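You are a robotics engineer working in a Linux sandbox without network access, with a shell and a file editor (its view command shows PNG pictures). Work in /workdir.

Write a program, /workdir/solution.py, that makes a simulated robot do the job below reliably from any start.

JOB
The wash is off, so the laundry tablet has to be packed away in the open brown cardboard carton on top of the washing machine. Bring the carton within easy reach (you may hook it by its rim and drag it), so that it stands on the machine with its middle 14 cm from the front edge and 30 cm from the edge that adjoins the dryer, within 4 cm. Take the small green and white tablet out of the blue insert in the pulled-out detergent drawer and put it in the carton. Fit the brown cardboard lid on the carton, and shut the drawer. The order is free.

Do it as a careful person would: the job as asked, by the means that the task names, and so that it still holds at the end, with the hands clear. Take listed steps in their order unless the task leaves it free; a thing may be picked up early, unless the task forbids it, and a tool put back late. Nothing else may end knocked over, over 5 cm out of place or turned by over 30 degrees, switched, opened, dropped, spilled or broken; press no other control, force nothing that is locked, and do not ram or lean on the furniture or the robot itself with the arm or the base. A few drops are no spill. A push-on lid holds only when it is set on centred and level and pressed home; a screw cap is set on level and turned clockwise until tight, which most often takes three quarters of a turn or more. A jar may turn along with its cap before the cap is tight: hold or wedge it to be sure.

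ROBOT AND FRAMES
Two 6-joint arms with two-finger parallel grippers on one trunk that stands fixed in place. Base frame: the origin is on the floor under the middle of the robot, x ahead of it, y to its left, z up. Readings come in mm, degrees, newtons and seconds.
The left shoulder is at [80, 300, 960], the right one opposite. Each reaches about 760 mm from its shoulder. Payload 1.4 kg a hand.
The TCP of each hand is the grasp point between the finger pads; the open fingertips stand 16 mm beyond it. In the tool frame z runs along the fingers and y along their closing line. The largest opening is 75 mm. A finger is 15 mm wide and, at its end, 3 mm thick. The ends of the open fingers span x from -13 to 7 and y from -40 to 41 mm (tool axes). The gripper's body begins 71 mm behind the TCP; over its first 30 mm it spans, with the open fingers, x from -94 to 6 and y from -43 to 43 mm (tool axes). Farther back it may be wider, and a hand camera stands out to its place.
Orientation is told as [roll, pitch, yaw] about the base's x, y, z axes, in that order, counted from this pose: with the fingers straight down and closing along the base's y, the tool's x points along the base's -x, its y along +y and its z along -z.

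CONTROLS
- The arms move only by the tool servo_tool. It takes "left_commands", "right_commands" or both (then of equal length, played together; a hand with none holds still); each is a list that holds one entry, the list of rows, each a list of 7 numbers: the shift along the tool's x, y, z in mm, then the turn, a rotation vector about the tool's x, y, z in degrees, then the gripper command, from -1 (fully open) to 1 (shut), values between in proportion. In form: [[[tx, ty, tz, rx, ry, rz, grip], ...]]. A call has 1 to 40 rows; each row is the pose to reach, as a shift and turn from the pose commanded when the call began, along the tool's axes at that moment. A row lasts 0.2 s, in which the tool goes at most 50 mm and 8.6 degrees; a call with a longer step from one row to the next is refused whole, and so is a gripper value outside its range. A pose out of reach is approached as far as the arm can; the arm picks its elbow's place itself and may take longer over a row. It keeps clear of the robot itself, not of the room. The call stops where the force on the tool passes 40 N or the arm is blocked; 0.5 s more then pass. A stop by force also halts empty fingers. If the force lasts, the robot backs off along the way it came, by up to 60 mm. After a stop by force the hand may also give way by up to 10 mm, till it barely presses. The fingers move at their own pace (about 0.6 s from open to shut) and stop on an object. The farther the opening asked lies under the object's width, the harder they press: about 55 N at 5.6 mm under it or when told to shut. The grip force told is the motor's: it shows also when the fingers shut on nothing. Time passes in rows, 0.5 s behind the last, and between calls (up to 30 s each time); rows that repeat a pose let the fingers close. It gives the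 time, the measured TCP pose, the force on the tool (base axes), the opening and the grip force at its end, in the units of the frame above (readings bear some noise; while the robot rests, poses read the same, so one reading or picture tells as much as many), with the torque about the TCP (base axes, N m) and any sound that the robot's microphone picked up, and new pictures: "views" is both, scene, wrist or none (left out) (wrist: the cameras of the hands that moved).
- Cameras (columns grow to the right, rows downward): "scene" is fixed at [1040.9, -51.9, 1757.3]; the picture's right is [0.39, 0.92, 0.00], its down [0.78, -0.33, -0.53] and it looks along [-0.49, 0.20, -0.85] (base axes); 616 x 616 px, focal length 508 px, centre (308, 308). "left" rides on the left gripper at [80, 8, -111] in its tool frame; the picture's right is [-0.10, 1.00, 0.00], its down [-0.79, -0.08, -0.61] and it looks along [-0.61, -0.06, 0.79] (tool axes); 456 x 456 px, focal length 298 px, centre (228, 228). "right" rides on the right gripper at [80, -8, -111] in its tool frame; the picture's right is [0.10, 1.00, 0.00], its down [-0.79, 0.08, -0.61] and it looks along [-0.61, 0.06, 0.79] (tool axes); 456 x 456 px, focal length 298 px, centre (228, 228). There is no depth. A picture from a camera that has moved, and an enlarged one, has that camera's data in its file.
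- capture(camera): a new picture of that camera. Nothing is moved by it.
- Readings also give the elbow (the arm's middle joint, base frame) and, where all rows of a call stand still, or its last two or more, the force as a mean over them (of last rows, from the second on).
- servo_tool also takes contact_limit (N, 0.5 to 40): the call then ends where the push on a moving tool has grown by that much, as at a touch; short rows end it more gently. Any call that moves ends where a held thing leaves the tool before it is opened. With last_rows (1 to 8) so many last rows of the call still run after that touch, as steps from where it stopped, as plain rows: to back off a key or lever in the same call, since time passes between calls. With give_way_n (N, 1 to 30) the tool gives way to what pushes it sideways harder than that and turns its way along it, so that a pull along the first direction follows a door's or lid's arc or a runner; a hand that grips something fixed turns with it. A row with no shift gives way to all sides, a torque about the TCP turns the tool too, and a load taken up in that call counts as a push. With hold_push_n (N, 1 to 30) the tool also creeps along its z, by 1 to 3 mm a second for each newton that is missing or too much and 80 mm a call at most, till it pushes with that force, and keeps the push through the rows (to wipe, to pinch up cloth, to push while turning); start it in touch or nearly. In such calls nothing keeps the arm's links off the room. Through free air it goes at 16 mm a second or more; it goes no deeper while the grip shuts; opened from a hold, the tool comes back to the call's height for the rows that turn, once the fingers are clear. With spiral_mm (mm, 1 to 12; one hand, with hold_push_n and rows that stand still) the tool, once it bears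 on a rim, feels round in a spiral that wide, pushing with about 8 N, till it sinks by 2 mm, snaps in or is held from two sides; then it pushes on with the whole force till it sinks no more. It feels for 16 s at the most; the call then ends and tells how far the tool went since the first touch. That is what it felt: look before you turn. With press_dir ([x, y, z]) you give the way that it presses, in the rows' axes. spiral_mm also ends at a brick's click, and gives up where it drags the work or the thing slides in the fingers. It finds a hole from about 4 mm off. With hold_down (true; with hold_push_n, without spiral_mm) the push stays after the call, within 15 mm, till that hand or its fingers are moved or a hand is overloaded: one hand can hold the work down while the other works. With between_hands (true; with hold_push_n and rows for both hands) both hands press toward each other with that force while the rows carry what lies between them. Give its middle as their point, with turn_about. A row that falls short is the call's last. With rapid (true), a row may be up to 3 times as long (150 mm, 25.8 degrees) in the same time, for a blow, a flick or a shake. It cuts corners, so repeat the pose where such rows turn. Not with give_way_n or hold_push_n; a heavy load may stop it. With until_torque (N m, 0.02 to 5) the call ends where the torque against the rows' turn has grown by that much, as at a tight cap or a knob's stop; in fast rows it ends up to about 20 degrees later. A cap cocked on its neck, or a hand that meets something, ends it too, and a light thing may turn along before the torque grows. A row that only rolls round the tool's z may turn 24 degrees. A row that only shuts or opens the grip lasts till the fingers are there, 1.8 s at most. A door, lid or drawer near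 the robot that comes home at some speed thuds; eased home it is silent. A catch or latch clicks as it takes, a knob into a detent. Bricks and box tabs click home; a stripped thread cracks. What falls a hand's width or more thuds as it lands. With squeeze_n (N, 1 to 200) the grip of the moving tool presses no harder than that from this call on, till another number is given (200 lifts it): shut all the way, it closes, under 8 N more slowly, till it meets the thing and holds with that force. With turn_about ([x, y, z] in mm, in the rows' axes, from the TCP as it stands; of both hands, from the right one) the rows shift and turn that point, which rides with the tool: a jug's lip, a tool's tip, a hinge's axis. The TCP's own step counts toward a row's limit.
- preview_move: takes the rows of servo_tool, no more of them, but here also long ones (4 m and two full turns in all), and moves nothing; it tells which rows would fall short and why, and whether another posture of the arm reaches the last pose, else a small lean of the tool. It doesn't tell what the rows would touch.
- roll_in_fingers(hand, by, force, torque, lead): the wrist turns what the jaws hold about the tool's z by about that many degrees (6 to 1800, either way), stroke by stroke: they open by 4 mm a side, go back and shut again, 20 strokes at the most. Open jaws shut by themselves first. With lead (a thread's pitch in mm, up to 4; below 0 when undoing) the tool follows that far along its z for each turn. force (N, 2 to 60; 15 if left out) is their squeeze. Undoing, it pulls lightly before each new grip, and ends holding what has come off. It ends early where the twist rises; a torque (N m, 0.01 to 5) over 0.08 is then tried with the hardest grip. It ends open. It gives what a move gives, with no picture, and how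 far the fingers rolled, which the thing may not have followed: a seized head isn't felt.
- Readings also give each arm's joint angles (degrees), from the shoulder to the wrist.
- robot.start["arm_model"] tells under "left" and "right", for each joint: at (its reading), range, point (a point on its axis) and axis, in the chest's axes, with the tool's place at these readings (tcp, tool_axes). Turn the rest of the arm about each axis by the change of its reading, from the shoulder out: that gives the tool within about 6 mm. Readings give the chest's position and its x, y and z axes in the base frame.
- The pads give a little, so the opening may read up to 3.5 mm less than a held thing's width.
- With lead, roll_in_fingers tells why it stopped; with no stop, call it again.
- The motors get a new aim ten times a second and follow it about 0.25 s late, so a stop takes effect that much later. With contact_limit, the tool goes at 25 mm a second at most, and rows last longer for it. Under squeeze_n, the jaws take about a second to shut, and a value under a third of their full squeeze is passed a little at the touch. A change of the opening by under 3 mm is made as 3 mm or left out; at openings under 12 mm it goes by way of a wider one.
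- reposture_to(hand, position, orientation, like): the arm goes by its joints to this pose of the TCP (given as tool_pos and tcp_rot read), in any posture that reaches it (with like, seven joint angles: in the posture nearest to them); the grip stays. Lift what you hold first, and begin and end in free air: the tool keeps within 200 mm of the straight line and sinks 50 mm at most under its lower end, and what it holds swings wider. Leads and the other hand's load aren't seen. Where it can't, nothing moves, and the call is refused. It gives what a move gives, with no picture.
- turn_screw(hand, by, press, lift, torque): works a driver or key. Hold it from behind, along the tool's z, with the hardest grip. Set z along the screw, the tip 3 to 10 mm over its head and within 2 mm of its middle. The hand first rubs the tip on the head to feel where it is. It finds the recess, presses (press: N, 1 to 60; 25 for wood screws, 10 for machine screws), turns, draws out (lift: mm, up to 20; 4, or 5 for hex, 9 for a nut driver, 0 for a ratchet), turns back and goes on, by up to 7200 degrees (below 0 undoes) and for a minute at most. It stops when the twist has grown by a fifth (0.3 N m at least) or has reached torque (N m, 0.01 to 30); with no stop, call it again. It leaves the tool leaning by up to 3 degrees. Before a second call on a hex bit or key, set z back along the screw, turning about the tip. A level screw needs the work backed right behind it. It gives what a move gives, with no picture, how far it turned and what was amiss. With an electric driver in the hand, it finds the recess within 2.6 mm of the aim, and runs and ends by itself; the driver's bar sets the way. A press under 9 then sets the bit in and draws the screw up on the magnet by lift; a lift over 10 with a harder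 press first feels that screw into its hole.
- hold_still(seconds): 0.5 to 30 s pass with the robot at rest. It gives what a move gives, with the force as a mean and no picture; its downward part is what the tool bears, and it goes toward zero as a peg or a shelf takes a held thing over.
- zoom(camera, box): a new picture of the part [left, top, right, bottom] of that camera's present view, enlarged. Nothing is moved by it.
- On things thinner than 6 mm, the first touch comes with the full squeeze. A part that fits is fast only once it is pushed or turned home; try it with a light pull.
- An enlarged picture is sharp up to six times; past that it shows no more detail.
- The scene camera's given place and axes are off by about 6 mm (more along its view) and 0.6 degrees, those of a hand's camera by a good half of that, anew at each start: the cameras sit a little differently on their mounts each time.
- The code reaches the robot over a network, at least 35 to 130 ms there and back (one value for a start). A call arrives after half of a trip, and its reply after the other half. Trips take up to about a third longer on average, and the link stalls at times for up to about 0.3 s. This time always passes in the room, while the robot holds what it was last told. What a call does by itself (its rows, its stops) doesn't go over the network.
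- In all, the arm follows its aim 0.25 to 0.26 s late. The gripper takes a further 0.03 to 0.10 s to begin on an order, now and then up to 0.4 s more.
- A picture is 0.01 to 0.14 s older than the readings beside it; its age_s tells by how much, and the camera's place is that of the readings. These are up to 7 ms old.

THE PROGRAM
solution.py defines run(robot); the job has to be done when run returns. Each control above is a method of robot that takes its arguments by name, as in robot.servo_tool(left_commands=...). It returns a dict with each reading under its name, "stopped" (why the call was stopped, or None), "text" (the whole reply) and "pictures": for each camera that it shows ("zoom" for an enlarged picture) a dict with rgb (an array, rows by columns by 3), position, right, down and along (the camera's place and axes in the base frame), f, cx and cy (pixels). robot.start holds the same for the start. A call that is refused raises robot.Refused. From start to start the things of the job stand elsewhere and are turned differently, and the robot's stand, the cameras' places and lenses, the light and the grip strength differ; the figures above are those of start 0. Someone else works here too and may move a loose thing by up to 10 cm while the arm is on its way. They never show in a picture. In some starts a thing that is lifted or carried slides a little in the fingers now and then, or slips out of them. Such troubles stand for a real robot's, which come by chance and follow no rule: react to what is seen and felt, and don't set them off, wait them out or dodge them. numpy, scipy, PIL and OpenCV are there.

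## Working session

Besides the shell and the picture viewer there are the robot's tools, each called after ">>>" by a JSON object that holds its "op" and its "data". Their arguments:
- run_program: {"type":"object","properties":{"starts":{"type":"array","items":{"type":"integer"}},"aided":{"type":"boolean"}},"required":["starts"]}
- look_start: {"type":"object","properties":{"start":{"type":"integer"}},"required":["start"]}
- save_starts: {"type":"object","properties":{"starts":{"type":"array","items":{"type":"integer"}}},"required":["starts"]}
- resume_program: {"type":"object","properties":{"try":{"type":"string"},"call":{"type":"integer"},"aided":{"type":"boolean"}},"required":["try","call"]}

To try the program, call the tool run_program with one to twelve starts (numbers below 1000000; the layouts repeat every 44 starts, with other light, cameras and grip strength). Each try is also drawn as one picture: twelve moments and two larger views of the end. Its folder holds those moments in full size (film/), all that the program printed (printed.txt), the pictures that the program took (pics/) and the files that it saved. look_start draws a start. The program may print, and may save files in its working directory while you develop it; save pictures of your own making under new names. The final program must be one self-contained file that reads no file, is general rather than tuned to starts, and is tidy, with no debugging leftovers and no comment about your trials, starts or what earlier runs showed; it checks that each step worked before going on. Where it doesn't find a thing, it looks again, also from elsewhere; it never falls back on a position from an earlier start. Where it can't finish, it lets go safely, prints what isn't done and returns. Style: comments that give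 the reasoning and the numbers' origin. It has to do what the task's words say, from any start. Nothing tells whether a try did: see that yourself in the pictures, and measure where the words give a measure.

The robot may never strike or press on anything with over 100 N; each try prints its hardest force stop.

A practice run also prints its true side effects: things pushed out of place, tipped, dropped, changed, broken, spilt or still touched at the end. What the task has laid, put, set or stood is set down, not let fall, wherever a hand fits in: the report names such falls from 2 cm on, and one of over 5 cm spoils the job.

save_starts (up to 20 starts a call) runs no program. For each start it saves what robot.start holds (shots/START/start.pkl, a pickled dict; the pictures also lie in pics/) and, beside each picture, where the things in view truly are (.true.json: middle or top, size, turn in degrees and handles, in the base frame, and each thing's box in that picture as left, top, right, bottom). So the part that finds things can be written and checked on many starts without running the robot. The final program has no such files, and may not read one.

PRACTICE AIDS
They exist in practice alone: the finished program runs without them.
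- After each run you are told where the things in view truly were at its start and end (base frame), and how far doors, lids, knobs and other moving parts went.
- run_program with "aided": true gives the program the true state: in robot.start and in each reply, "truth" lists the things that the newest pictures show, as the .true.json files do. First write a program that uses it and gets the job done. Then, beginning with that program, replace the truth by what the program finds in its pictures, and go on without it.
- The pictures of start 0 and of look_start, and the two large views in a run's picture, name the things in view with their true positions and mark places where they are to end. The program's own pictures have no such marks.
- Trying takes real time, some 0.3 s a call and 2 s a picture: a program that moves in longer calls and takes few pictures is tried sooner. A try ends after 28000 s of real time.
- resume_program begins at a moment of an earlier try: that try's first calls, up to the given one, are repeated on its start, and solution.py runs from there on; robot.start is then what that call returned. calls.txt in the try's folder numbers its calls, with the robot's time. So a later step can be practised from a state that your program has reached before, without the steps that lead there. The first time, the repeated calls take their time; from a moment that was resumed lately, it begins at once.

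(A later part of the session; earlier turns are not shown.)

>>> {"op": "run_program", "data": {"starts": [513,514,515,516,517,518,519,520,521,522,523,524]}}

```text
start 513: the program ran to its end; ended at 273 s after 221 calls; force stops 0; side effects: none; picture: runs/067_start513/film.png
truly, at the start (base frame, mm): keepsake box middle [316.0, 824.0, 898.0], turned -67.0 degrees; washing machine top top [375.0, 672.0, 850.0], turned -45.0 degrees; laundry tablet middle [468.0, 315.0, 754.0], turned -45.0 degrees; keepsake box lid middle [183.0, 644.0, 862.0], turned 148.0 degrees; washing machine detergent drawer middle [486.0, 297.0, 763.0], slid to 170.0 (shut 0.0, open 170.0); detergent insert middle [468.0, 315.0, 766.0], turned 45.0 degrees; washing machine programme dial middle [540.0, 496.0, 779.0], turned to 0.0 degrees (shut 0.0, open 300.0); washing machine start key middle [672.0, 640.0, 775.0], slid to -0.0 (shut 0.0, open 2.0); washing machine door middle [549.0, 494.0, 510.0], turned to 0.0 degrees (shut 0.0, open 125.0)
truly, at the end (base frame, mm): keepsake box middle [424.0, 603.0, 898.0], turned 13.0 degrees; keepsake box lid middle [424.0, 605.0, 936.0], turned -167.0 degrees; washing machine detergent drawer middle [366.0, 418.0, 763.0], slid to -0.0 (shut 0.0, open 170.0)
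truly, parts that move: washing machine detergent drawer slides from 0 (shut) to 170 (open) mm: 170 at the start, -0 to 170 on the way, -0 at the end; washing machine programme dial turns from 0 (shut) to 300 (open) degrees: 0 at the start, 0 to 0 on the way, 0 at the end; washing machine start key slides from 0 (shut) to 2 (open) mm: -0 at the start, -0 to -0 on the way, -0 at the end; washing machine door turns from 0 (shut) to 125 (open) degrees: 0 at the start, 0 to 0 on the way, 0 at the end; washing machine power key slides from 0 (shut) to 2 (open) mm: -0 at the start, -0 to -0 on the way, -0 at the end; tumble dryer programme dial turns from 0 (shut) to 210 (open) degrees: 0 at the start, 0 to 0 on the way, 0 at the end
Done.

start 514: the program ran to its end; ended at 316 s after 240 calls; force stops 0; side effects: none; picture: runs/067_start514/film.png
truly, at the start (base frame, mm): keepsake box middle [748.0, 348.0, 898.0], turned -136.0 degrees; washing machine top top [590.0, 260.0, 850.0], turned -90.0 degrees; laundry tablet middle [404.0, -58.0, 754.0], turned -90.0 degrees; keepsake box lid middle [405.0, 319.0, 862.0], turned 146.0 degrees; washing machine detergent drawer middle [404.0, -83.0, 763.0], slid to 170.0 (shut 0.0, open 170.0); detergent insert middle [404.0, -58.0, 766.0], turned 0.0 degrees; washing machine programme dial middle [582.0, 19.0, 779.0], turned to 0.0 degrees (shut 0.0, open 300.0)
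truly, at the end (base frame, mm): keepsake box middle [587.0, 186.0, 898.0], turned 149.0 degrees; washing machine top top [590.0, 260.0, 850.0], turned -90.0 degrees; keepsake box lid middle [588.0, 187.0, 936.0], turned 149.0 degrees; washing machine detergent drawer middle [404.0, 87.0, 763.0], slid to -0.0 (shut 0.0, open 170.0)
truly, parts that move: washing machine detergent drawer slides from 0 (shut) to 170 (open) mm: 170 at the start, -0 to 170 on the way, -0 at the end; washing machine programme dial turns from 0 (shut) to 300 (open) degrees: 0 at the start, 0 to 0 on the way, 0 at the end; washing machine start key slides from 0 (shut) to 2 (open) mm: -0 at the start, -0 to -0 on the way, -0 at the end; washing machine power key slides from 0 (shut) to 2 (open) mm: -0 at the start, -0 to -0 on the way, -0 at the end; washing machine door turns from 0 (shut) to 125 (open) degrees: 0 at the start, 0 to 0 on the way, 0 at the end
Done.

start 515: the program ran to its end; ended at 266 s after 216 calls; force stops 0; side effects: none; picture: runs/067_start515/film.png
truly, at the start (base frame, mm): keepsake box middle [671.0, 347.0, 898.0], turned -3.0 degrees; washing machine top top [640.0, 310.0, 850.0], turned -90.0 degrees; laundry tablet middle [454.0, -8.0, 754.0], turned -90.0 degrees; keepsake box lid middle [435.0, 365.0, 862.0], turned -162.0 degrees; washing machine detergent drawer middle [454.0, -33.0, 763.0], slid to 170.0 (shut 0.0, open 170.0); detergent insert middle [454.0, -8.0, 766.0], turned 0.0 degrees; washing machine programme dial middle [632.0, 69.0, 779.0], turned to 0.0 degrees (shut 0.0, open 300.0)
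truly, at the end (base frame, mm): keepsake box middle [637.0, 233.0, 898.0], turned -2.0 degrees; washing machine top top [640.0, 310.0, 850.0], turned -90.0 degrees; keepsake box lid middle [638.0, 232.0, 936.0], turned 178.0 degrees; washing machine detergent drawer middle [454.0, 137.0, 763.0], slid to -0.0 (shut 0.0, open 170.0)
truly, parts that move: washing machine detergent drawer slides from 0 (shut) to 170 (open) mm: 170 at the start, -0 to 170 on the way, -0 at the end; washing machine programme dial turns from 0 (shut) to 300 (open) degrees: 0 at the start, 0 to 0 on the way, 0 at the end; washing machine door turns from 0 (shut) to 125 (open) degrees: 0 at the start, 0 to 0 on the way, 0 at the end; washing machine start key slides from 0 (shut) to 2 (open) mm: -0 at the start, -0 to -0 on the way, -0 at the end; washing machine power key slides from 0 (shut) to 2 (open) mm: -0 at the start, -0 to -0 on the way, -0 at the end
Done.

start 516: the program ran to its end; ended at 410 s after 309 calls; force stops 0; side effects: none; picture: runs/067_start516/film.png
truly, at the start (base frame, mm): keepsake box middle [681.0, 357.0, 898.0], turned 37.0 degrees; washing machine top top [640.0, 210.0, 850.0], turned -90.0 degrees; laundry tablet middle [454.0, -108.0, 754.0], turned -90.0 degrees; keepsake box lid middle [445.0, 108.0, 862.0], turned 46.0 degrees; washing machine detergent drawer middle [454.0, -133.0, 763.0], slid to 170.0 (shut 0.0, open 170.0); detergent insert middle [454.0, -108.0, 766.0], turned 0.0 degrees; washing machine programme dial middle [632.0, -31.0, 779.0], turned to 0.0 degrees (shut 0.0, open 300.0)
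truly, at the end (base frame, mm): keepsake box middle [648.0, 144.0, 898.0], turned 85.0 degrees; keepsake box lid middle [649.0, 145.0, 936.0], turned 85.0 degrees; washing machine detergent drawer middle [454.0, 37.0, 763.0], slid to -0.0 (shut 0.0, open 170.0)
truly, parts that move: washing machine detergent drawer slides from 0 (shut) to 170 (open) mm: 170 at the start, -0 to 170 on the way, -0 at the end; washing machine programme dial turns from 0 (shut) to 300 (open) degrees: 0 at the start, 0 to 0 on the way, 0 at the end; washing machine door turns from 0 (shut) to 125 (open) degrees: 0 at the start, 0 to 0 on the way, 0 at the end; washing machine start key slides from 0 (shut) to 2 (open) mm: -0 at the start, -0 to -0 on the way, -0 at the end; washing machine power key slides from 0 (shut) to 2 (open) mm: -0 at the start, -0 to -0 on the way, -0 at the end
Setback: the lid has slipped in the fingers
Done.

start 517: the program ran to its end; ended at 348 s after 256 calls; force stops 0; side effects: none; picture: runs/067_start517/film.png
truly, at the start (base frame, mm): keepsake box middle [676.0, 278.0, 898.0], turned 102.0 degrees; laundry tablet middle [404.0, -58.0, 754.0], turned -90.0 degrees; keepsake box lid middle [479.0, 400.0, 862.0], turned -101.0 degrees; washing machine detergent drawer middle [404.0, -83.0, 763.0], slid to 170.0 (shut 0.0, open 170.0); detergent insert middle [404.0, -58.0, 766.0], turned 0.0 degrees; washing machine programme dial middle [582.0, 19.0, 779.0], turned to 0.0 degrees (shut 0.0, open 300.0)
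truly, at the end (base frame, mm): keepsake box middle [585.0, 192.0, 898.0], turned 90.0 degrees; keepsake box lid middle [586.0, 193.0, 936.0], turned -90.0 degrees; washing machine detergent drawer middle [404.0, 87.0, 763.0], slid to -0.0 (shut 0.0, open 170.0)
truly, parts that move: washing machine detergent drawer slides from 0 (shut) to 170 (open) mm: 170 at the start, -0 to 170 on the way, -0 at the end; washing machine programme dial turns from 0 (shut) to 300 (open) degrees: 0 at the start, 0 to 0 on the way, 0 at the end; washing machine start key slides from 0 (shut) to 2 (open) mm: -0 at the start, -0 to -0 on the way, -0 at the end; washing machine door turns from 0 (shut) to 125 (open) degrees: 0 at the start, 0 to 0 on the way, 0 at the end; washing machine power key slides from 0 (shut) to 2 (open) mm: -0 at the start, -0 to -0 on the way, -0 at the end
Done.

start 518: the program ran to its end; ended at 231 s after 173 calls; force stops 0; side effects: none; picture: runs/067_start518/film.png
truly, at the start (base frame, mm): keepsake box middle [661.0, 484.0, 898.0], turned 152.0 degrees; washing machine top top [590.0, 360.0, 850.0], turned -90.0 degrees; laundry tablet middle [404.0, 42.0, 754.0], turned -90.0 degrees; keepsake box lid middle [376.0, 467.0, 862.0], turned 175.0 degrees; washing machine detergent drawer middle [404.0, 17.0, 763.0], slid to 170.0 (shut 0.0, open 170.0); washing machine programme dial middle [582.0, 119.0, 779.0], turned to 0.0 degrees (shut 0.0, open 300.0); detergent insert middle [404.0, 42.0, 766.0], turned 0.0 degrees; laundry soap bar middle [751.0, 260.0, 864.0], turned -90.0 degrees
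truly, at the end (base frame, mm): keepsake box middle [572.0, 292.0, 898.0], turned 120.0 degrees; washing machine top top [590.0, 360.0, 850.0], turned -90.0 degrees; keepsake box lid middle [573.0, 293.0, 936.0], turned 120.0 degrees; washing machine detergent drawer middle [404.0, 187.0, 763.0], slid to -0.0 (shut 0.0, open 170.0)
truly, parts that move: washing machine detergent drawer slides from 0 (shut) to 170 (open) mm: 170 at the start, -0 to 170 on the way, -0 at the end; washing machine programme dial turns from 0 (shut) to 300 (open) degrees: 0 at the start, 0 to 0 on the way, 0 at the end; washing machine door turns from 0 (shut) to 125 (open) degrees: 0 at the start, 0 to 0 on the way, 0 at the end
Done.

start 519: the program ran to its end; ended at 243 s after 190 calls; force stops 0; side effects: none; picture: runs/067_start519/film.png
truly, at the start (base frame, mm): keepsake box middle [696.0, 227.0, 898.0], turned 102.0 degrees; washing machine top top [640.0, 210.0, 850.0], turned -90.0 degrees; laundry tablet middle [454.0, -108.0, 754.0], turned -90.0 degrees; keepsake box lid middle [455.0, 358.0, 862.0], turned -24.0 degrees; washing machine detergent drawer middle [454.0, -133.0, 763.0], slid to 170.0 (shut 0.0, open 170.0); detergent insert middle [454.0, -108.0, 766.0], turned 0.0 degrees; washing machine programme dial middle [632.0, -31.0, 779.0], turned to 0.0 degrees (shut 0.0, open 300.0)
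truly, at the end (base frame, mm): keepsake box middle [630.0, 149.0, 898.0], turned 98.0 degrees; keepsake box lid middle [630.0, 150.0, 936.0], turned -82.0 degrees; washing machine detergent drawer middle [454.0, 37.0, 763.0], slid to -0.0 (shut 0.0, open 170.0)
truly, parts that move: washing machine detergent drawer slides from 0 (shut) to 170 (open) mm: 170 at the start, -0 to 170 on the way, -0 at the end; washing machine programme dial turns from 0 (shut) to 300 (open) degrees: 0 at the start, 0 to 0 on the way, 0 at the end; washing machine start key slides from 0 (shut) to 2 (open) mm: -0 at the start, -0 to -0 on the way, -0 at the end; washing machine power key slides from 0 (shut) to 2 (open) mm: -0 at the start, -0 to -0 on the way, -0 at the end; washing machine door turns from 0 (shut) to 125 (open) degrees: 0 at the start, 0 to 0 on the way, 0 at the end
Done.

start 520: the program ran to its end; ended at 375 s after 285 calls; force stops 0; side effects: none; picture: runs/067_start520/film.png
truly, at the start (base frame, mm): keepsake box middle [767.0, 321.0, 898.0], turned -149.0 degrees; washing machine top top [590.0, 260.0, 850.0], turned -90.0 degrees; laundry tablet middle [404.0, -58.0, 754.0], turned -90.0 degrees; keepsake box lid middle [430.0, 269.0, 862.0], turned 47.0 degrees; washing machine detergent drawer middle [404.0, -83.0, 763.0], slid to 170.0 (shut 0.0, open 170.0); detergent insert middle [404.0, -58.0, 766.0], turned 0.0 degrees; washing machine programme dial middle [582.0, 19.0, 779.0], turned to 0.0 degrees (shut 0.0, open 300.0)
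truly, at the end (base frame, mm): keepsake box middle [563.0, 172.0, 898.0], turned 148.0 degrees; washing machine top top [590.0, 260.0, 850.0], turned -90.0 degrees; keepsake box lid middle [563.0, 170.0, 936.0], turned -32.0 degrees; washing machine detergent drawer middle [404.0, 87.0, 763.0], slid to -0.0 (shut 0.0, open 170.0)
truly, parts that move: washing machine detergent drawer slides from 0 (shut) to 170 (open) mm: 170 at the start, -0 to 170 on the way, -0 at the end; washing machine programme dial turns from 0 (shut) to 300 (open) degrees: 0 at the start, 0 to 0 on the way, 0 at the end; washing machine start key slides from 0 (shut) to 2 (open) mm: -0 at the start, -0 to -0 on the way, -0 at the end; washing machine power key slides from 0 (shut) to 2 (open) mm: -0 at the start, -0 to -0 on the way, -0 at the end; washing machine door turns from 0 (shut) to 125 (open) degrees: 0 at the start, 0 to 0 on the way, 0 at the end
Setback: the lid has been moved
Setback: the finger has slipped on the lid
Setback: the finger has slipped on the lid
Done.

start 521: the program ran to its end; ended at 264 s after 198 calls; force stops 0; side effects: none; picture: runs/067_start521/film.png
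truly, at the start (base frame, mm): keepsake box middle [642.0, 373.0, 898.0], turned 90.0 degrees; washing machine top top [640.0, 210.0, 850.0], turned -90.0 degrees; laundry tablet middle [454.0, -108.0, 754.0], turned -90.0 degrees; keepsake box lid middle [470.0, 73.0, 862.0], turned 147.0 degrees; washing machine detergent drawer middle [454.0, -133.0, 763.0], slid to 170.0 (shut 0.0, open 170.0); detergent insert middle [454.0, -108.0, 766.0], turned 0.0 degrees; washing machine programme dial middle [632.0, -31.0, 779.0], turned to 0.0 degrees (shut 0.0, open 300.0)
truly, at the end (base frame, mm): keepsake box middle [643.0, 147.0, 898.0], turned 153.0 degrees; keepsake box lid middle [645.0, 147.0, 936.0], turned 153.0 degrees; washing machine detergent drawer middle [454.0, 37.0, 763.0], slid to -0.0 (shut 0.0, open 170.0)
truly, parts that move: washing machine detergent drawer slides from 0 (shut) to 170 (open) mm: 170 at the start, -0 to 170 on the way, -0 at the end; washing machine programme dial turns from 0 (shut) to 300 (open) degrees: 0 at the start, 0 to 0 on the way, 0 at the end; washing machine door turns from 0 (shut) to 125 (open) degrees: 0 at the start, 0 to 0 on the way, 0 at the end; washing machine start key slides from 0 (shut) to 2 (open) mm: -0 at the start, -0 to -0 on the way, -0 at the end; washing machine power key slides from 0 (shut) to 2 (open) mm: -0 at the start, -0 to -0 on the way, -0 at the end
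Done.

start 522: the program ran to its end; ended at 323 s after 237 calls; force stops 0; side effects: none; picture: runs/067_start522/film.png
truly, at the start (base frame, mm): keepsake box middle [766.0, 364.0, 898.0], turned 11.0 degrees; washing machine top top [640.0, 210.0, 850.0], turned -90.0 degrees; laundry tablet middle [454.0, -108.0, 754.0], turned -90.0 degrees; keepsake box lid middle [460.0, 246.0, 862.0], turned -6.0 degrees; washing machine detergent drawer middle [454.0, -133.0, 763.0], slid to 170.0 (shut 0.0, open 170.0); detergent insert middle [454.0, -108.0, 766.0], turned 0.0 degrees; washing machine programme dial middle [632.0, -31.0, 779.0], turned to 0.0 degrees (shut 0.0, open 300.0)
truly, at the end (base frame, mm): keepsake box middle [624.0, 139.0, 898.0], turned -69.0 degrees; washing machine top top [640.0, 210.0, 850.0], turned -90.0 degrees; keepsake box lid middle [623.0, 140.0, 936.0], turned -69.0 degrees; washing machine detergent drawer middle [454.0, 37.0, 763.0], slid to 0.0 (shut 0.0, open 170.0)
truly, parts that move: washing machine detergent drawer slides from 0 (shut) to 170 (open) mm: 170 at the start, 0 to 170 on the way, 0 at the end; washing machine programme dial turns from 0 (shut) to 300 (open) degrees: 0 at the start, 0 to 0 on the way, 0 at the end; washing machine door turns from 0 (shut) to 125 (open) degrees: 0 at the start, 0 to 0 on the way, 0 at the end; washing machine start key slides from 0 (shut) to 2 (open) mm: -0 at the start, -0 to -0 on the way, -0 at the end
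Done.

start 523: the program ran to its end; ended at 233 s after 172 calls; force stops 0; side effects: none; picture: runs/067_start523/film.png
truly, at the start (base frame, mm): keepsake box middle [656.0, 290.0, 898.0], turned -145.0 degrees; laundry tablet middle [454.0, -58.0, 754.0], turned -90.0 degrees; keepsake box lid middle [443.0, 269.0, 862.0], turned -96.0 degrees; washing machine detergent drawer middle [454.0, -83.0, 763.0], slid to 170.0 (shut 0.0, open 170.0); detergent insert middle [454.0, -58.0, 766.0], turned 0.0 degrees; washing machine programme dial middle [632.0, 19.0, 779.0], turned to 0.0 degrees (shut 0.0, open 300.0)
truly, at the end (base frame, mm): keepsake box middle [641.0, 190.0, 898.0], turned -98.0 degrees; keepsake box lid middle [640.0, 192.0, 936.0], turned -98.0 degrees; washing machine detergent drawer middle [454.0, 87.0, 763.0], slid to -0.0 (shut 0.0, open 170.0)
truly, parts that move: washing machine detergent drawer slides from 0 (shut) to 170 (open) mm: 170 at the start, -0 to 170 on the way, -0 at the end; washing machine programme dial turns from 0 (shut) to 300 (open) degrees: 0 at the start, 0 to 0 on the way, 0 at the end; washing machine door turns from 0 (shut) to 125 (open) degrees: 0 at the start, 0 to 0 on the way, 0 at the end; washing machine start key slides from 0 (shut) to 2 (open) mm: -0 at the start, -0 to -0 on the way, -0 at the end; washing machine power key slides from 0 (shut) to 2 (open) mm: -0 at the start, -0 to -0 on the way, -0 at the end
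Done.

start 524: the program ran to its end; ended at 452 s after 335 calls; force stops 0; side effects: none; picture: runs/067_start524/film.png
truly, at the start (base frame, mm): keepsake box middle [758.0, 370.0, 898.0], turned 42.0 degrees; washing machine top top [690.0, 260.0, 850.0], turned -90.0 degrees; laundry tablet middle [504.0, -58.0, 754.0], turned -90.0 degrees; keepsake box lid middle [483.0, 342.0, 862.0], turned -78.0 degrees; washing machine detergent drawer middle [504.0, -83.0, 763.0], slid to 170.0 (shut 0.0, open 170.0); detergent insert middle [504.0, -58.0, 766.0], turned 0.0 degrees; washing machine programme dial middle [682.0, 19.0, 779.0], turned to 0.0 degrees (shut 0.0, open 300.0)
truly, at the end (base frame, mm): keepsake box middle [680.0, 203.0, 898.0], turned 84.0 degrees; keepsake box lid middle [681.0, 203.0, 936.0], turned -96.0 degrees; washing machine detergent drawer middle [504.0, 87.0, 763.0], slid to -0.0 (shut 0.0, open 170.0)
truly, parts that move: washing machine detergent drawer slides from 0 (shut) to 170 (open) mm: 170 at the start, -0 to 170 on the way, -0 at the end; washing machine programme dial turns from 0 (shut) to 300 (open) degrees: 0 at the start, 0 to 0 on the way, 0 at the end; washing machine start key slides from 0 (shut) to 2 (open) mm: -0 at the start, -0 to -0 on the way, -0 at the end; washing machine power key slides from 0 (shut) to 2 (open) mm: -0 at the start, -0 to -0 on the way, -0 at the end; washing machine door turns from 0 (shut) to 125 (open) degrees: 0 at the start, 0 to 0 on the way, 0 at the end
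Setback: the carton has been moved too far to put the tablet in
Setback: stopped in row 9 (right hand): the arm was blocked (forearm on something outside); the commanded pose is now the measured one
Done.
```

View /workdir/runs/067_start524/film.png

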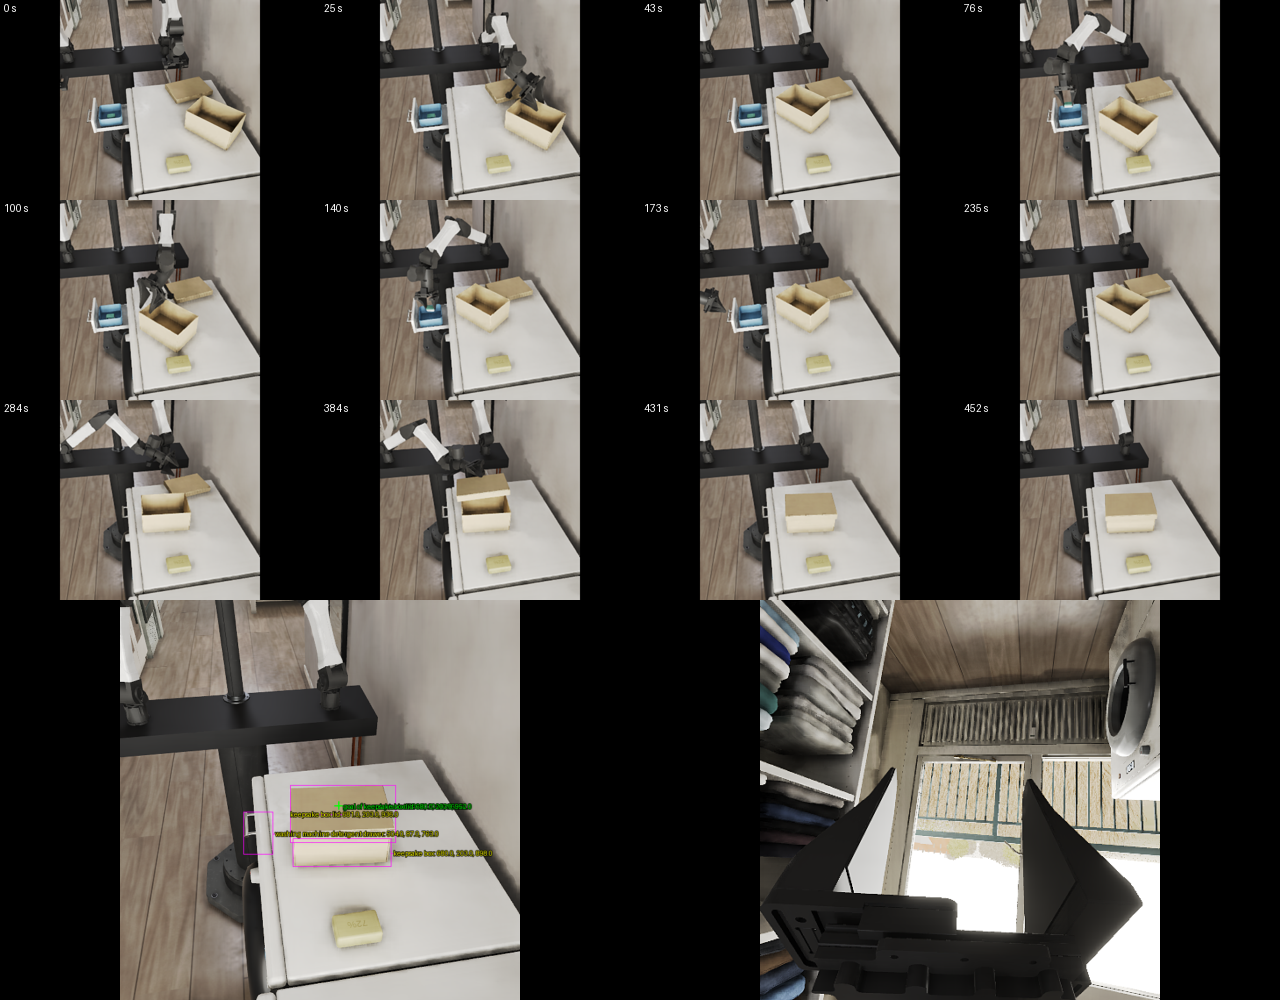

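```bash
cd /workdir/runs/067_start524; awk '{c=substr($4,1,1); if(c=="c") printf " [%s@%d]", $1,$2; else printf "%s", c; if(NF>4) printf "<<%s>>",$0}' calls.txt; echo; ls pics | grep -v zoom | grep png | tr '\n' ' '
```

```text
 [1@0]s [3@1]s [5@2]ss [8@10] [9@13]zzzsszss [18@20]ssssszzsszsss [32@43]zzzsss [39@51]sssssssssssz [52@69]zssssss [60@87]zzzsszss [69@95]ssszzsszssszsss [85@117]zzzsss [92@125]sssssssssssssss [108@147]sssssssss [118@163]zzsss [124@170]ssssssssssssssssssssssssssssssssss [159@210]zzsszs [166@221]ssszszszsss [178@234]zzsss [184@243]ssszszsszssssszszsss [205@269]zzsszss [213@282]ssssssssszzsssssszzsszssszzsssssssssss [252@344]zzsszs [259@356]sssssssssszzsssssszzsszsszzsssssssssssszsss [303@408]zsszs [309@418]ssszszss [318@431]zsszss [325@439]sssszsss [334@451]z
000_left.png 000_right.png 000_scene.png 001_left.png 003_right.png 005_scene.png 009_scene.png 010_scene.png 020_left.png 038_scene.png 046_left.png 062_scene.png 072_scene.png 082_left.png 101_scene.png 109_left.png 127_left.png 139_scene.png 145_right.png 184_scene.png 191_left.png 204_scene.png 210_left.png 233_scene.png 241_right.png 284_scene.png 291_right.png 338_scene.png 344_left.png 354_scene.png 361_left.png 370_scene.png 
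```

```bash
cd /workdir; sed -n 236,253p runs/067_start524/calls.txt | tr '\n' ';'; cat dev/probe.py; cp dev/probe.py solution.py; sed -n 1,68p src/20_arm.py; grep -n "def body" -A4 src/50_scene.py; grep -n "^LEFT\|^FRONT\|SHOULDER.*=" src/10_head.py
```

```text
236 313.1 s servo_tool;237 314.3 s servo_tool;238 315.1 s servo_tool;239 315.4 s zoom;240 315.6 s zoom;241 316.8 s servo_tool;242 317.8 s servo_tool;243 318.8 s servo_tool;244 319.7 s servo_tool;245 322.5 s servo_tool;246 326.3 s servo_tool;247 331.6 s servo_tool;248 334.2 s servo_tool;249 335.2 s servo_tool;250 336.8 s servo_tool;251 344.5 s servo_tool;252 344.8 s capture;253 345.2 s zoom;import cv2, numpy as np
def run(robot):
    s=robot.start
    print(s['time_s'],s['right_tool_pos'],s['right_tcp_rot'],s['right_wrist_force'],s['right_joint angles'],s.get('stopped'))
    r=robot.zoom(camera='scene',box=[130,130,490,490])
    cv2.imwrite('probe.png',cv2.resize(np.asarray(r['pictures']['zoom']['rgb'],np.uint8)[...,::-1],(460,460)))
# ---------------------------------------------------------------- the arm's model

# Link lengths and offsets, read off robot.start["arm_model"].
UPPER_ARM, FOREARM, FOREARM_BEND, WRIST_LINK = 264.0, 252.2, 13.8, 74.2
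HAND_LENGTH, FINGER_OFFSET, SHOULDER_OFFSET = 166.0, 44.6, 20.0
TIP = 16.0                                  # the fingertips stand this far beyond the TCP
WIDEST = 75.0
HAND_CAMERA = shift(80, 0, -111) @ turn("y", -38) @ turn("z", 90)       # in the tool's frame
# Joints as used here: swing, shoulder, elbow, wrist pitch, wrist yaw, roll; left-turning for
# both arms.  The elbow stays bent and the wrist yaw short of its singular ends.
JOINT_LOW = np.array([-140.0, -80.0, 32.0, -88.0, -76.0, -118.0])
JOINT_HIGH = np.array([140.0, 118.0, 170.0, 88.0, 76.0, 118.0])


def arm_base(hand):
    return np.array([60.0, 300.0 if hand == "left" else -300.0, 960.0])


def bearing(hand, point):
    away = point - arm_base(hand)
    return np.degrees(np.arctan2(away[..., 1], away[..., 0]))


def arm_frames(hand, joints):
    """Frames at the elbow, the wrist's pitch axis, its yaw axis and the TCP."""
    swing, shoulder, elbow, pitch, yaw, roll = np.moveaxis(joints, -1, 0)
    at_elbow = (moved(arm_base(hand)) @ turn("z", swing) @ shift(SHOULDER_OFFSET)
                @ turn("y", shoulder) @ shift(z=UPPER_ARM))
    at_pitch = at_elbow @ turn("y", elbow - FOREARM_BEND) @ shift(z=FOREARM)
    at_yaw = at_pitch @ turn("y", pitch + FOREARM_BEND) @ shift(z=WRIST_LINK)
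    tool = at_yaw @ turn("x", -yaw) @ turn("z", roll) @ shift(FINGER_OFFSET, 0, HAND_LENGTH)
    return at_elbow, at_pitch, at_yaw, tool


def arm_joints(hand, tool):
    """The joints for a tool pose (elbow up); out of reach, those of the stretched arm toward it."""
    wrist = placed(tool, [[-FINGER_OFFSET, 0, -HAND_LENGTH]])[..., 0, :] - arm_base(hand)
    swing = np.degrees(np.arctan2(wrist[..., 1], wrist[..., 0]))
    local = turn("z", -swing) @ tool
    yaw = np.degrees(np.arcsin(np.clip(local[..., 1, 2], -1, 1)))
    slope = np.arctan2(local[..., 0, 2], local[..., 2, 2]) % (2 * np.pi)
    out = norm(wrist[..., :2]) - SHOULDER_OFFSET - WRIST_LINK * np.sin(slope)
    up = wrist[..., 2] - WRIST_LINK * np.cos(slope)
    bend = np.arccos(np.clip((out ** 2 + up ** 2 - UPPER_ARM ** 2 - FOREARM ** 2)
                             / (2 * UPPER_ARM * FOREARM), -1, 0.99))
    shoulder = np.degrees(np.arctan2(out, up) - np.arctan2(FOREARM * np.sin(bend),
                                                           UPPER_ARM + FOREARM * np.cos(bend)))
    elbow, slope = np.degrees(bend) + FOREARM_BEND, np.degrees(slope)
    roll = yaw_of(turn("x", yaw) @ turn("y", -slope) @ local)
    return np.stack([swing, shoulder, elbow, slope - shoulder - elbow, yaw, roll], -1)


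def within_range(hand, tools):
    """The poses drawn in to the arm's stretch.  At an end of the wrist's pitch or roll, their lean gives."""
    joints = arm_joints(hand, tools)
    places = arm_frames(hand, joints)[3][..., :3, 3]
    joints[..., [3, 5]] = np.clip(joints, JOINT_LOW, JOINT_HIGH)[..., [3, 5]]
    leaned = arm_frames(hand, joints)[3]
    leaned[..., :3, 3] = places
    return arm_frames(hand, arm_joints(hand, leaned))[3]


def joint_slack(joints):
    """Degrees to the nearest limit; 2 mm count as one at the arm's full stretch, and at the wrist's
    nearest place to the swing axis, where the real arm would flip to another posture."""
    _, shoulder, elbow, pitch, *_ = np.radians(np.moveaxis(joints, -1, 0))
    bend = elbow - np.radians(FOREARM_BEND)
    reach_left = (UPPER_ARM + FOREARM) * (1 - np.cos(bend / 2)) - 6
449:    def body(self):
450-        return block((LEFT, FRONT, 0), (RIGHT, BACK, TOP), self.machine)
451-
452-    def drawer_blocks(self, out):
453-        """The drawer's panel first, then its handle, tray and insert."""
42:LEFT, RIGHT, FRONT, BACK = -103.0, 473.0, 85.0, 554.0
43:SHOULDER = 98.0                             # the front edge is rounded; the flat top begins here
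```

```bash
cd /workdir; cp dev/final.py solution.py; cmp dev/final.py dev/final_067.py && echo same; wc solution.py; awk 'length>120' solution.py | wc -l; grep -n "print(" solution.py; grep -n "open(\|pickle\|np.load\|imread" solution.py; ls; ls runs 2>/dev/null | tail -15
```

```text
same
  2413  16623 129365 solution.py
0
2395:                print("Setback:", setback)
2409:        print("Not done: " + "; ".join(missing) if missing else "Done.")
__pycache__
dev
pics
runs
shots
solution.py
src
start0
066_start511
066_start512
066_start513
067_start513
067_start514
067_start515
067_start516
067_start517
067_start518
067_start519
067_start520
067_start521
067_start522
067_start523
067_start524
```

```bash
cd /workdir/dev; cat probe.py; cat tab.py; OMP_NUM_THREADS=1 python3 tab.py 067
```

```text
import cv2, numpy as np
def run(robot):
    s=robot.start
    print(s['time_s'],s['right_tool_pos'],s['right_tcp_rot'],s['right_wrist_force'],s['right_joint angles'],s.get('stopped'))
    r=robot.zoom(camera='scene',box=[130,130,490,490])
    cv2.imwrite('probe.png',cv2.resize(np.asarray(r['pictures']['zoom']['rgb'],np.uint8)[...,::-1],(460,460)))
"last picture of each try that shows the tablet"
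import sys,glob,cv2,numpy as np,os
ims=[]
for d in sorted(glob.glob(f'/workdir/runs/{sys.argv[1]}_*')):
    for f in sorted(glob.glob(d+'/pics/*.png'))[::-1]:
        im=cv2.imread(f); x=cv2.GaussianBlur(im.astype(np.float32),(0,0),2); t=x.sum(2); x/=np.median(x[t>=np.percentile(t,75)],0); b,g,r=np.moveaxis(x,-1,0)
        if (np.minimum(g-r,2.5*(g-b)+.6*(g-r))/(x.mean(2)+.15)>.2).sum()>400: break
    im=cv2.resize(im,(230,230),interpolation=cv2.INTER_AREA); cv2.putText(im,d.split('start')[1]+' '+os.path.basename(f)[:-4],(4,14),0,.45,(0,0,255),1); ims.append(im)
while len(ims)%6: ims.append(0*ims[0])
cv2.imwrite('m.png',np.vstack([np.hstack(ims[i:i+6]) for i in range(0,len(ims),6)]))
```

View /workdir/dev/m.png

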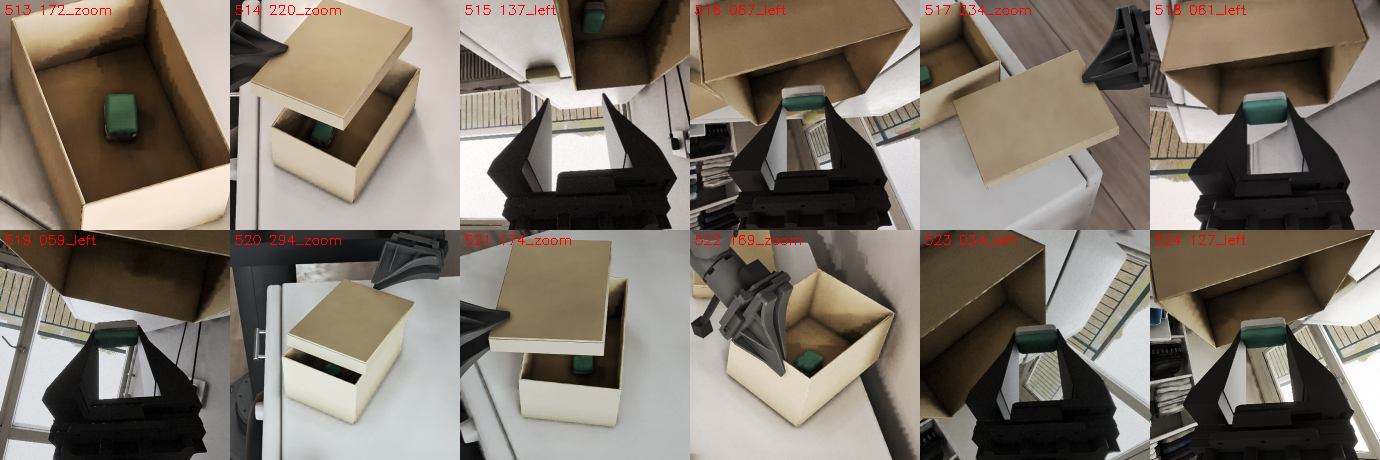

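```bash
cd /workdir/runs/067_start524; ls; sed -n 236,256p calls.txt | cut -c1-400; cat printed.txt
```

```text
calls.txt
film
film.png
pics
printed.txt
solution.py
236 313.1 s servo_tool
237 314.3 s servo_tool
238 315.1 s servo_tool
239 315.4 s zoom
240 315.6 s zoom
241 316.8 s servo_tool
242 317.8 s servo_tool
243 318.8 s servo_tool
244 319.7 s servo_tool
245 322.5 s servo_tool
246 326.3 s servo_tool
247 331.6 s servo_tool
248 334.2 s servo_tool
249 335.2 s servo_tool
250 336.8 s servo_tool
251 344.5 s servo_tool
252 344.8 s capture
253 345.2 s zoom
254 345.3 s zoom
255 348.5 s servo_tool
256 355.6 s servo_tool
Setback: the carton has been moved too far to put the tablet in
Setback: stopped in row 9 (right hand): the arm was blocked (forearm on something outside); the commanded pose is now the measured one
Done.
```

```bash
cd /workdir; cp dev/probe.py solution.py; grep -n "def arm_balls" -A42 src/20_arm.py; grep -n "def rate" -A48 src/*.py | head -90
```

```text
96:def arm_balls(hand, joints, gap):
97-    """Centres and radii of the balls that fill the hand and the arm."""
98-    at_elbow, at_pitch, at_yaw, tool = arm_frames(hand, joints)
99-    parts = [(tool, hand_balls(gap)),
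100-             (at_yaw, np.array([[-62, 0, -5, 44.0]])),
101-             (at_pitch, np.array([[0, 0, 0, 46], [0, 0, -65, 36], [0, 0, -125, 38], [0, 0, -185, 42.0]])),
102-             (at_elbow, np.array([[0, 0, 0, 58], [0, 0, -70, 40], [0, 0, -140, 38.0]]))]
103-    return (np.concatenate([placed(frame, balls[:, :3]) for frame, balls in parts], -2),
104-            np.concatenate([balls[:, 3] for _, balls in parts]))
105-
106-
107-# ---------------------------------------------------------------- obstacles
108-
109-def block(low, high, frame=np.eye(4)):
110-    """An obstacle: the pose of a box's middle and its size."""
111-    low, high = np.array(low, float), np.array(high, float)
112-    return frame @ moved((low + high) / 2), high - low
113-
114-
115-def hollow(pose, size, wall):
116-    """The four walls and the floor of an open box."""
117-    x, y, z = size / 2
118-    return [block(low, high, pose) for low, high in (
119-        ((-x, -y, -z), (wall - x, y, z)), ((x - wall, -y, -z), (x, y, z)),
120-        ((-x, -y, -z), (x, wall - y, z)), ((-x, y - wall, -z), (x, y, z)),
121-        ((-x, -y, -z), (x, y, wall - z)))]
122-
123-
124-def distance_to(blocks, points):
125-    """Distance of points (..., n, 3) from the nearest block, negative inside."""
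126-    flat = np.ascontiguousarray(np.insert(np.float32(points).reshape(-1, 3), 3, 1, 1).T)
127-    nearest = np.full(flat.shape[1], np.inf, np.float32)
128-    for pose, size in blocks:
129-        over = np.abs(np.float32(inverse(pose)[:3]) @ flat) - np.float32(size[:, None] / 2)
130-        distance = np.sqrt((np.maximum(over, 0) ** 2).sum(0)) + np.minimum(over.max(0), 0)
131-        nearest = np.minimum(nearest, distance)
132-    return nearest.reshape(points.shape[:-1])
133-
134-
135-def hand_room(tools, blocks, gap, skip=()):
136-    """The least distance of the hand alone from the blocks."""
137-    balls = np.delete(hand_balls(gap), list(skip), 0)
138-    return (distance_to(blocks, placed(tools, balls[:, :3])) - balls[:, 3]).min(-1)
src/40_motion.py:145:    def rate(self, paths, blocks, gap, spare, slack=0.0, skip=()):
src/40_motion.py-146-        """A cost for each path (..., poses, 4, 4): 0 if it is roomy, infinite if it can't be run.
src/40_motion.py-147-
src/40_motion.py-148-        It needs spare mm to all blocks, of which the machine is the first, and slack degrees to all joint limits.
src/40_motion.py-149-        """
src/40_motion.py-150-        joints = arm_joints(self.hand, paths)
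src/40_motion.py-151-        free = joint_slack(joints).min(-1) - slack
src/40_motion.py-152-        able = (free > 0) & (np.abs(np.diff(joints, axis=-2)).max((-2, -1), initial=0) < 70)
src/40_motion.py-153-        cost = np.where(able, tight(free, 20), np.inf)
src/40_motion.py-154-        for failed in self.shunned:
src/40_motion.py-155-            cost += 20 * (np.abs(joints - failed).max(-1) < 10).any(-1)
src/40_motion.py-156-        if blocks and able.any():
src/40_motion.py-157-            cost[able] += tight(self.clearance(joints[able], blocks, gap, skip).min(-1) - spare, 15)
src/40_motion.py-158-            # The pictures guide only the hand; the links behind it may be 20 mm from where they are read.
src/40_motion.py-159-            of_links = self.clearance(joints[able], blocks[:1], gap, WHOLE_HAND).min(-1)
src/40_motion.py-160-            cost[able] += 1.5 * tight(np.maximum(of_links, 0), 45)
src/40_motion.py-161-        return cost
src/40_motion.py-162-
src/40_motion.py-163-    def routes(self, start, goal):
src/40_motion.py-164-        """Ways from joints to joints, the likeliest first: straight up and over, swung over, at random."""
src/40_motion.py-165-        heights = np.array([0, 40, 80, 130])
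src/40_motion.py-166-        raised = arm_joints(self.hand, shift(z=heights) @ arm_frames(self.hand, np.array([[start], [goal]]))[3])
src/40_motion.py-167-        for a, b in sorted(itertools.product(range(len(heights)), repeat=2), key=sum):
src/40_motion.py-168-            yield np.array([start, raised[0, a], raised[1, b], goal])
src/40_motion.py-169-        lift = np.array([0, -1.0, 0, 0, 0, 0])
src/40_motion.py-170-        for a, b in sorted(itertools.product((0, 10, 18, 30, 45), repeat=2), key=sum):
src/40_motion.py-171-            yield np.array([start, start + a * lift, goal + b * lift, goal])
src/40_motion.py-172-        rng = np.random.default_rng(0)
src/40_motion.py-173-        for width in np.linspace(5, 35, 400):
src/40_motion.py-174-            yield np.array([start, *(end + width * (lift + 0.7 * rng.normal(size=6)) for end in (start, goal)), goal])
src/40_motion.py-175-
src/40_motion.py-176-    def clear_route(self, goal, blocks):
src/40_motion.py-177-        """A route with 35 mm to spare, for sag and error, or else the roomiest.  A block that is nearer
src/40_motion.py-178-        than that at the start or the goal only has to be left behind steadily."""
src/40_motion.py-179-        ends = arm_joints(self.hand, np.array([self.aim, goal]))
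src/40_motion.py-180-        spare = self.laden_clearances(ends, blocks)
src/40_motion.py-181-        low, high = np.minimum(JOINT_LOW, ends.min(0)), np.maximum(JOINT_HIGH, ends.max(0))
src/40_motion.py-182-        best, most = None, 5.0
src/40_motion.py-183-        for tried, route in enumerate(self.routes(*ends)):
src/40_motion.py-184-            route = np.clip(route, low, high)
src/40_motion.py-185-            joints = np.concatenate([np.linspace(a, b, int(np.abs(b - a).max() / 1.5) + 2)
src/40_motion.py-186-                                     for a, b in zip(route, route[1:])])
src/40_motion.py-187-            if joint_slack(joints).min() < min(joint_slack(ends).min(), 0) - 1:
src/40_motion.py-188-                continue
src/40_motion.py-189-            tips = arm_frames(self.hand, joints)[3][:, :3, 3]
src/40_motion.py-190-            way = np.cumsum(np.append(0, norm(np.diff(tips, axis=0))))[:, None]
src/40_motion.py-191-            due = np.minimum(spare[0] + 0.1 * way, spare[1] + 0.1 * (way[-1] - way)) - 4
src/40_motion.py-192-            clear = self.laden_clearances(joints, blocks)
src/40_motion.py-193-            room = clear.min(initial=np.inf, where=clear < due)
```

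>>> {"op": "resume_program", "data": {"try": "067_start524", "call": 245}}

```text
start 524: the program ran to its end; ended at 323 s after 1 calls; force stops 0; side effects: cufflink box lid is still touched; picture: runs/068_start524/film.png
truly, at the start (base frame, mm): keepsake box middle [758.0, 370.0, 898.0], turned 42.0 degrees; washing machine top top [690.0, 260.0, 850.0], turned -90.0 degrees; laundry tablet middle [504.0, -58.0, 754.0], turned -90.0 degrees; keepsake box lid middle [483.0, 342.0, 862.0], turned -78.0 degrees; washing machine detergent drawer middle [504.0, -83.0, 763.0], slid to 170.0 (shut 0.0, open 170.0); detergent insert middle [504.0, -58.0, 766.0], turned 0.0 degrees; washing machine programme dial middle [682.0, 19.0, 779.0], turned to 0.0 degrees (shut 0.0, open 300.0)
truly, at the end (base frame, mm): keepsake box middle [673.0, 184.0, 898.0], turned 86.0 degrees; keepsake box lid middle [629.0, 185.0, 1001.0], turned -93.0 degrees; washing machine detergent drawer middle [504.0, 87.0, 763.0], slid to -0.0 (shut 0.0, open 170.0); detergent insert middle [511.0, 114.0, 766.0], turned 2.0 degrees; washing machine programme dial middle [682.0, 19.0, 779.0], turned to 0.0 degrees (shut 0.0, open 300.0); laundry soap bar middle [910.0, 189.0, 864.0], turned -90.0 degrees
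truly, parts that move: washing machine detergent drawer slides from 0 (shut) to 170 (open) mm: 170 at the start, -0 to 170 on the way, -0 at the end; washing machine programme dial turns from 0 (shut) to 300 (open) degrees: 0 at the start, 0 to 0 on the way, 0 at the end; washing machine start key slides from 0 (shut) to 2 (open) mm: -0 at the start, -0 to -0 on the way, -0 at the end; washing machine power key slides from 0 (shut) to 2 (open) mm: -0 at the start, -0 to -0 on the way, -0 at the end; washing machine door turns from 0 (shut) to 125 (open) degrees: 0 at the start, 0 to 0 on the way, 0 at the end
322.5 [537.8, 185.0, 1008.8] [-120.8, -0.1, 115.6] [-0.2, 1.4, 0.0] [54.5, 82.5, 0.0, 47.8, -74.5, 114.6, -105.7] stopped in row 9 (right hand): the arm was blocked (forearm on something outside); the commanded pose is now the measured one
```

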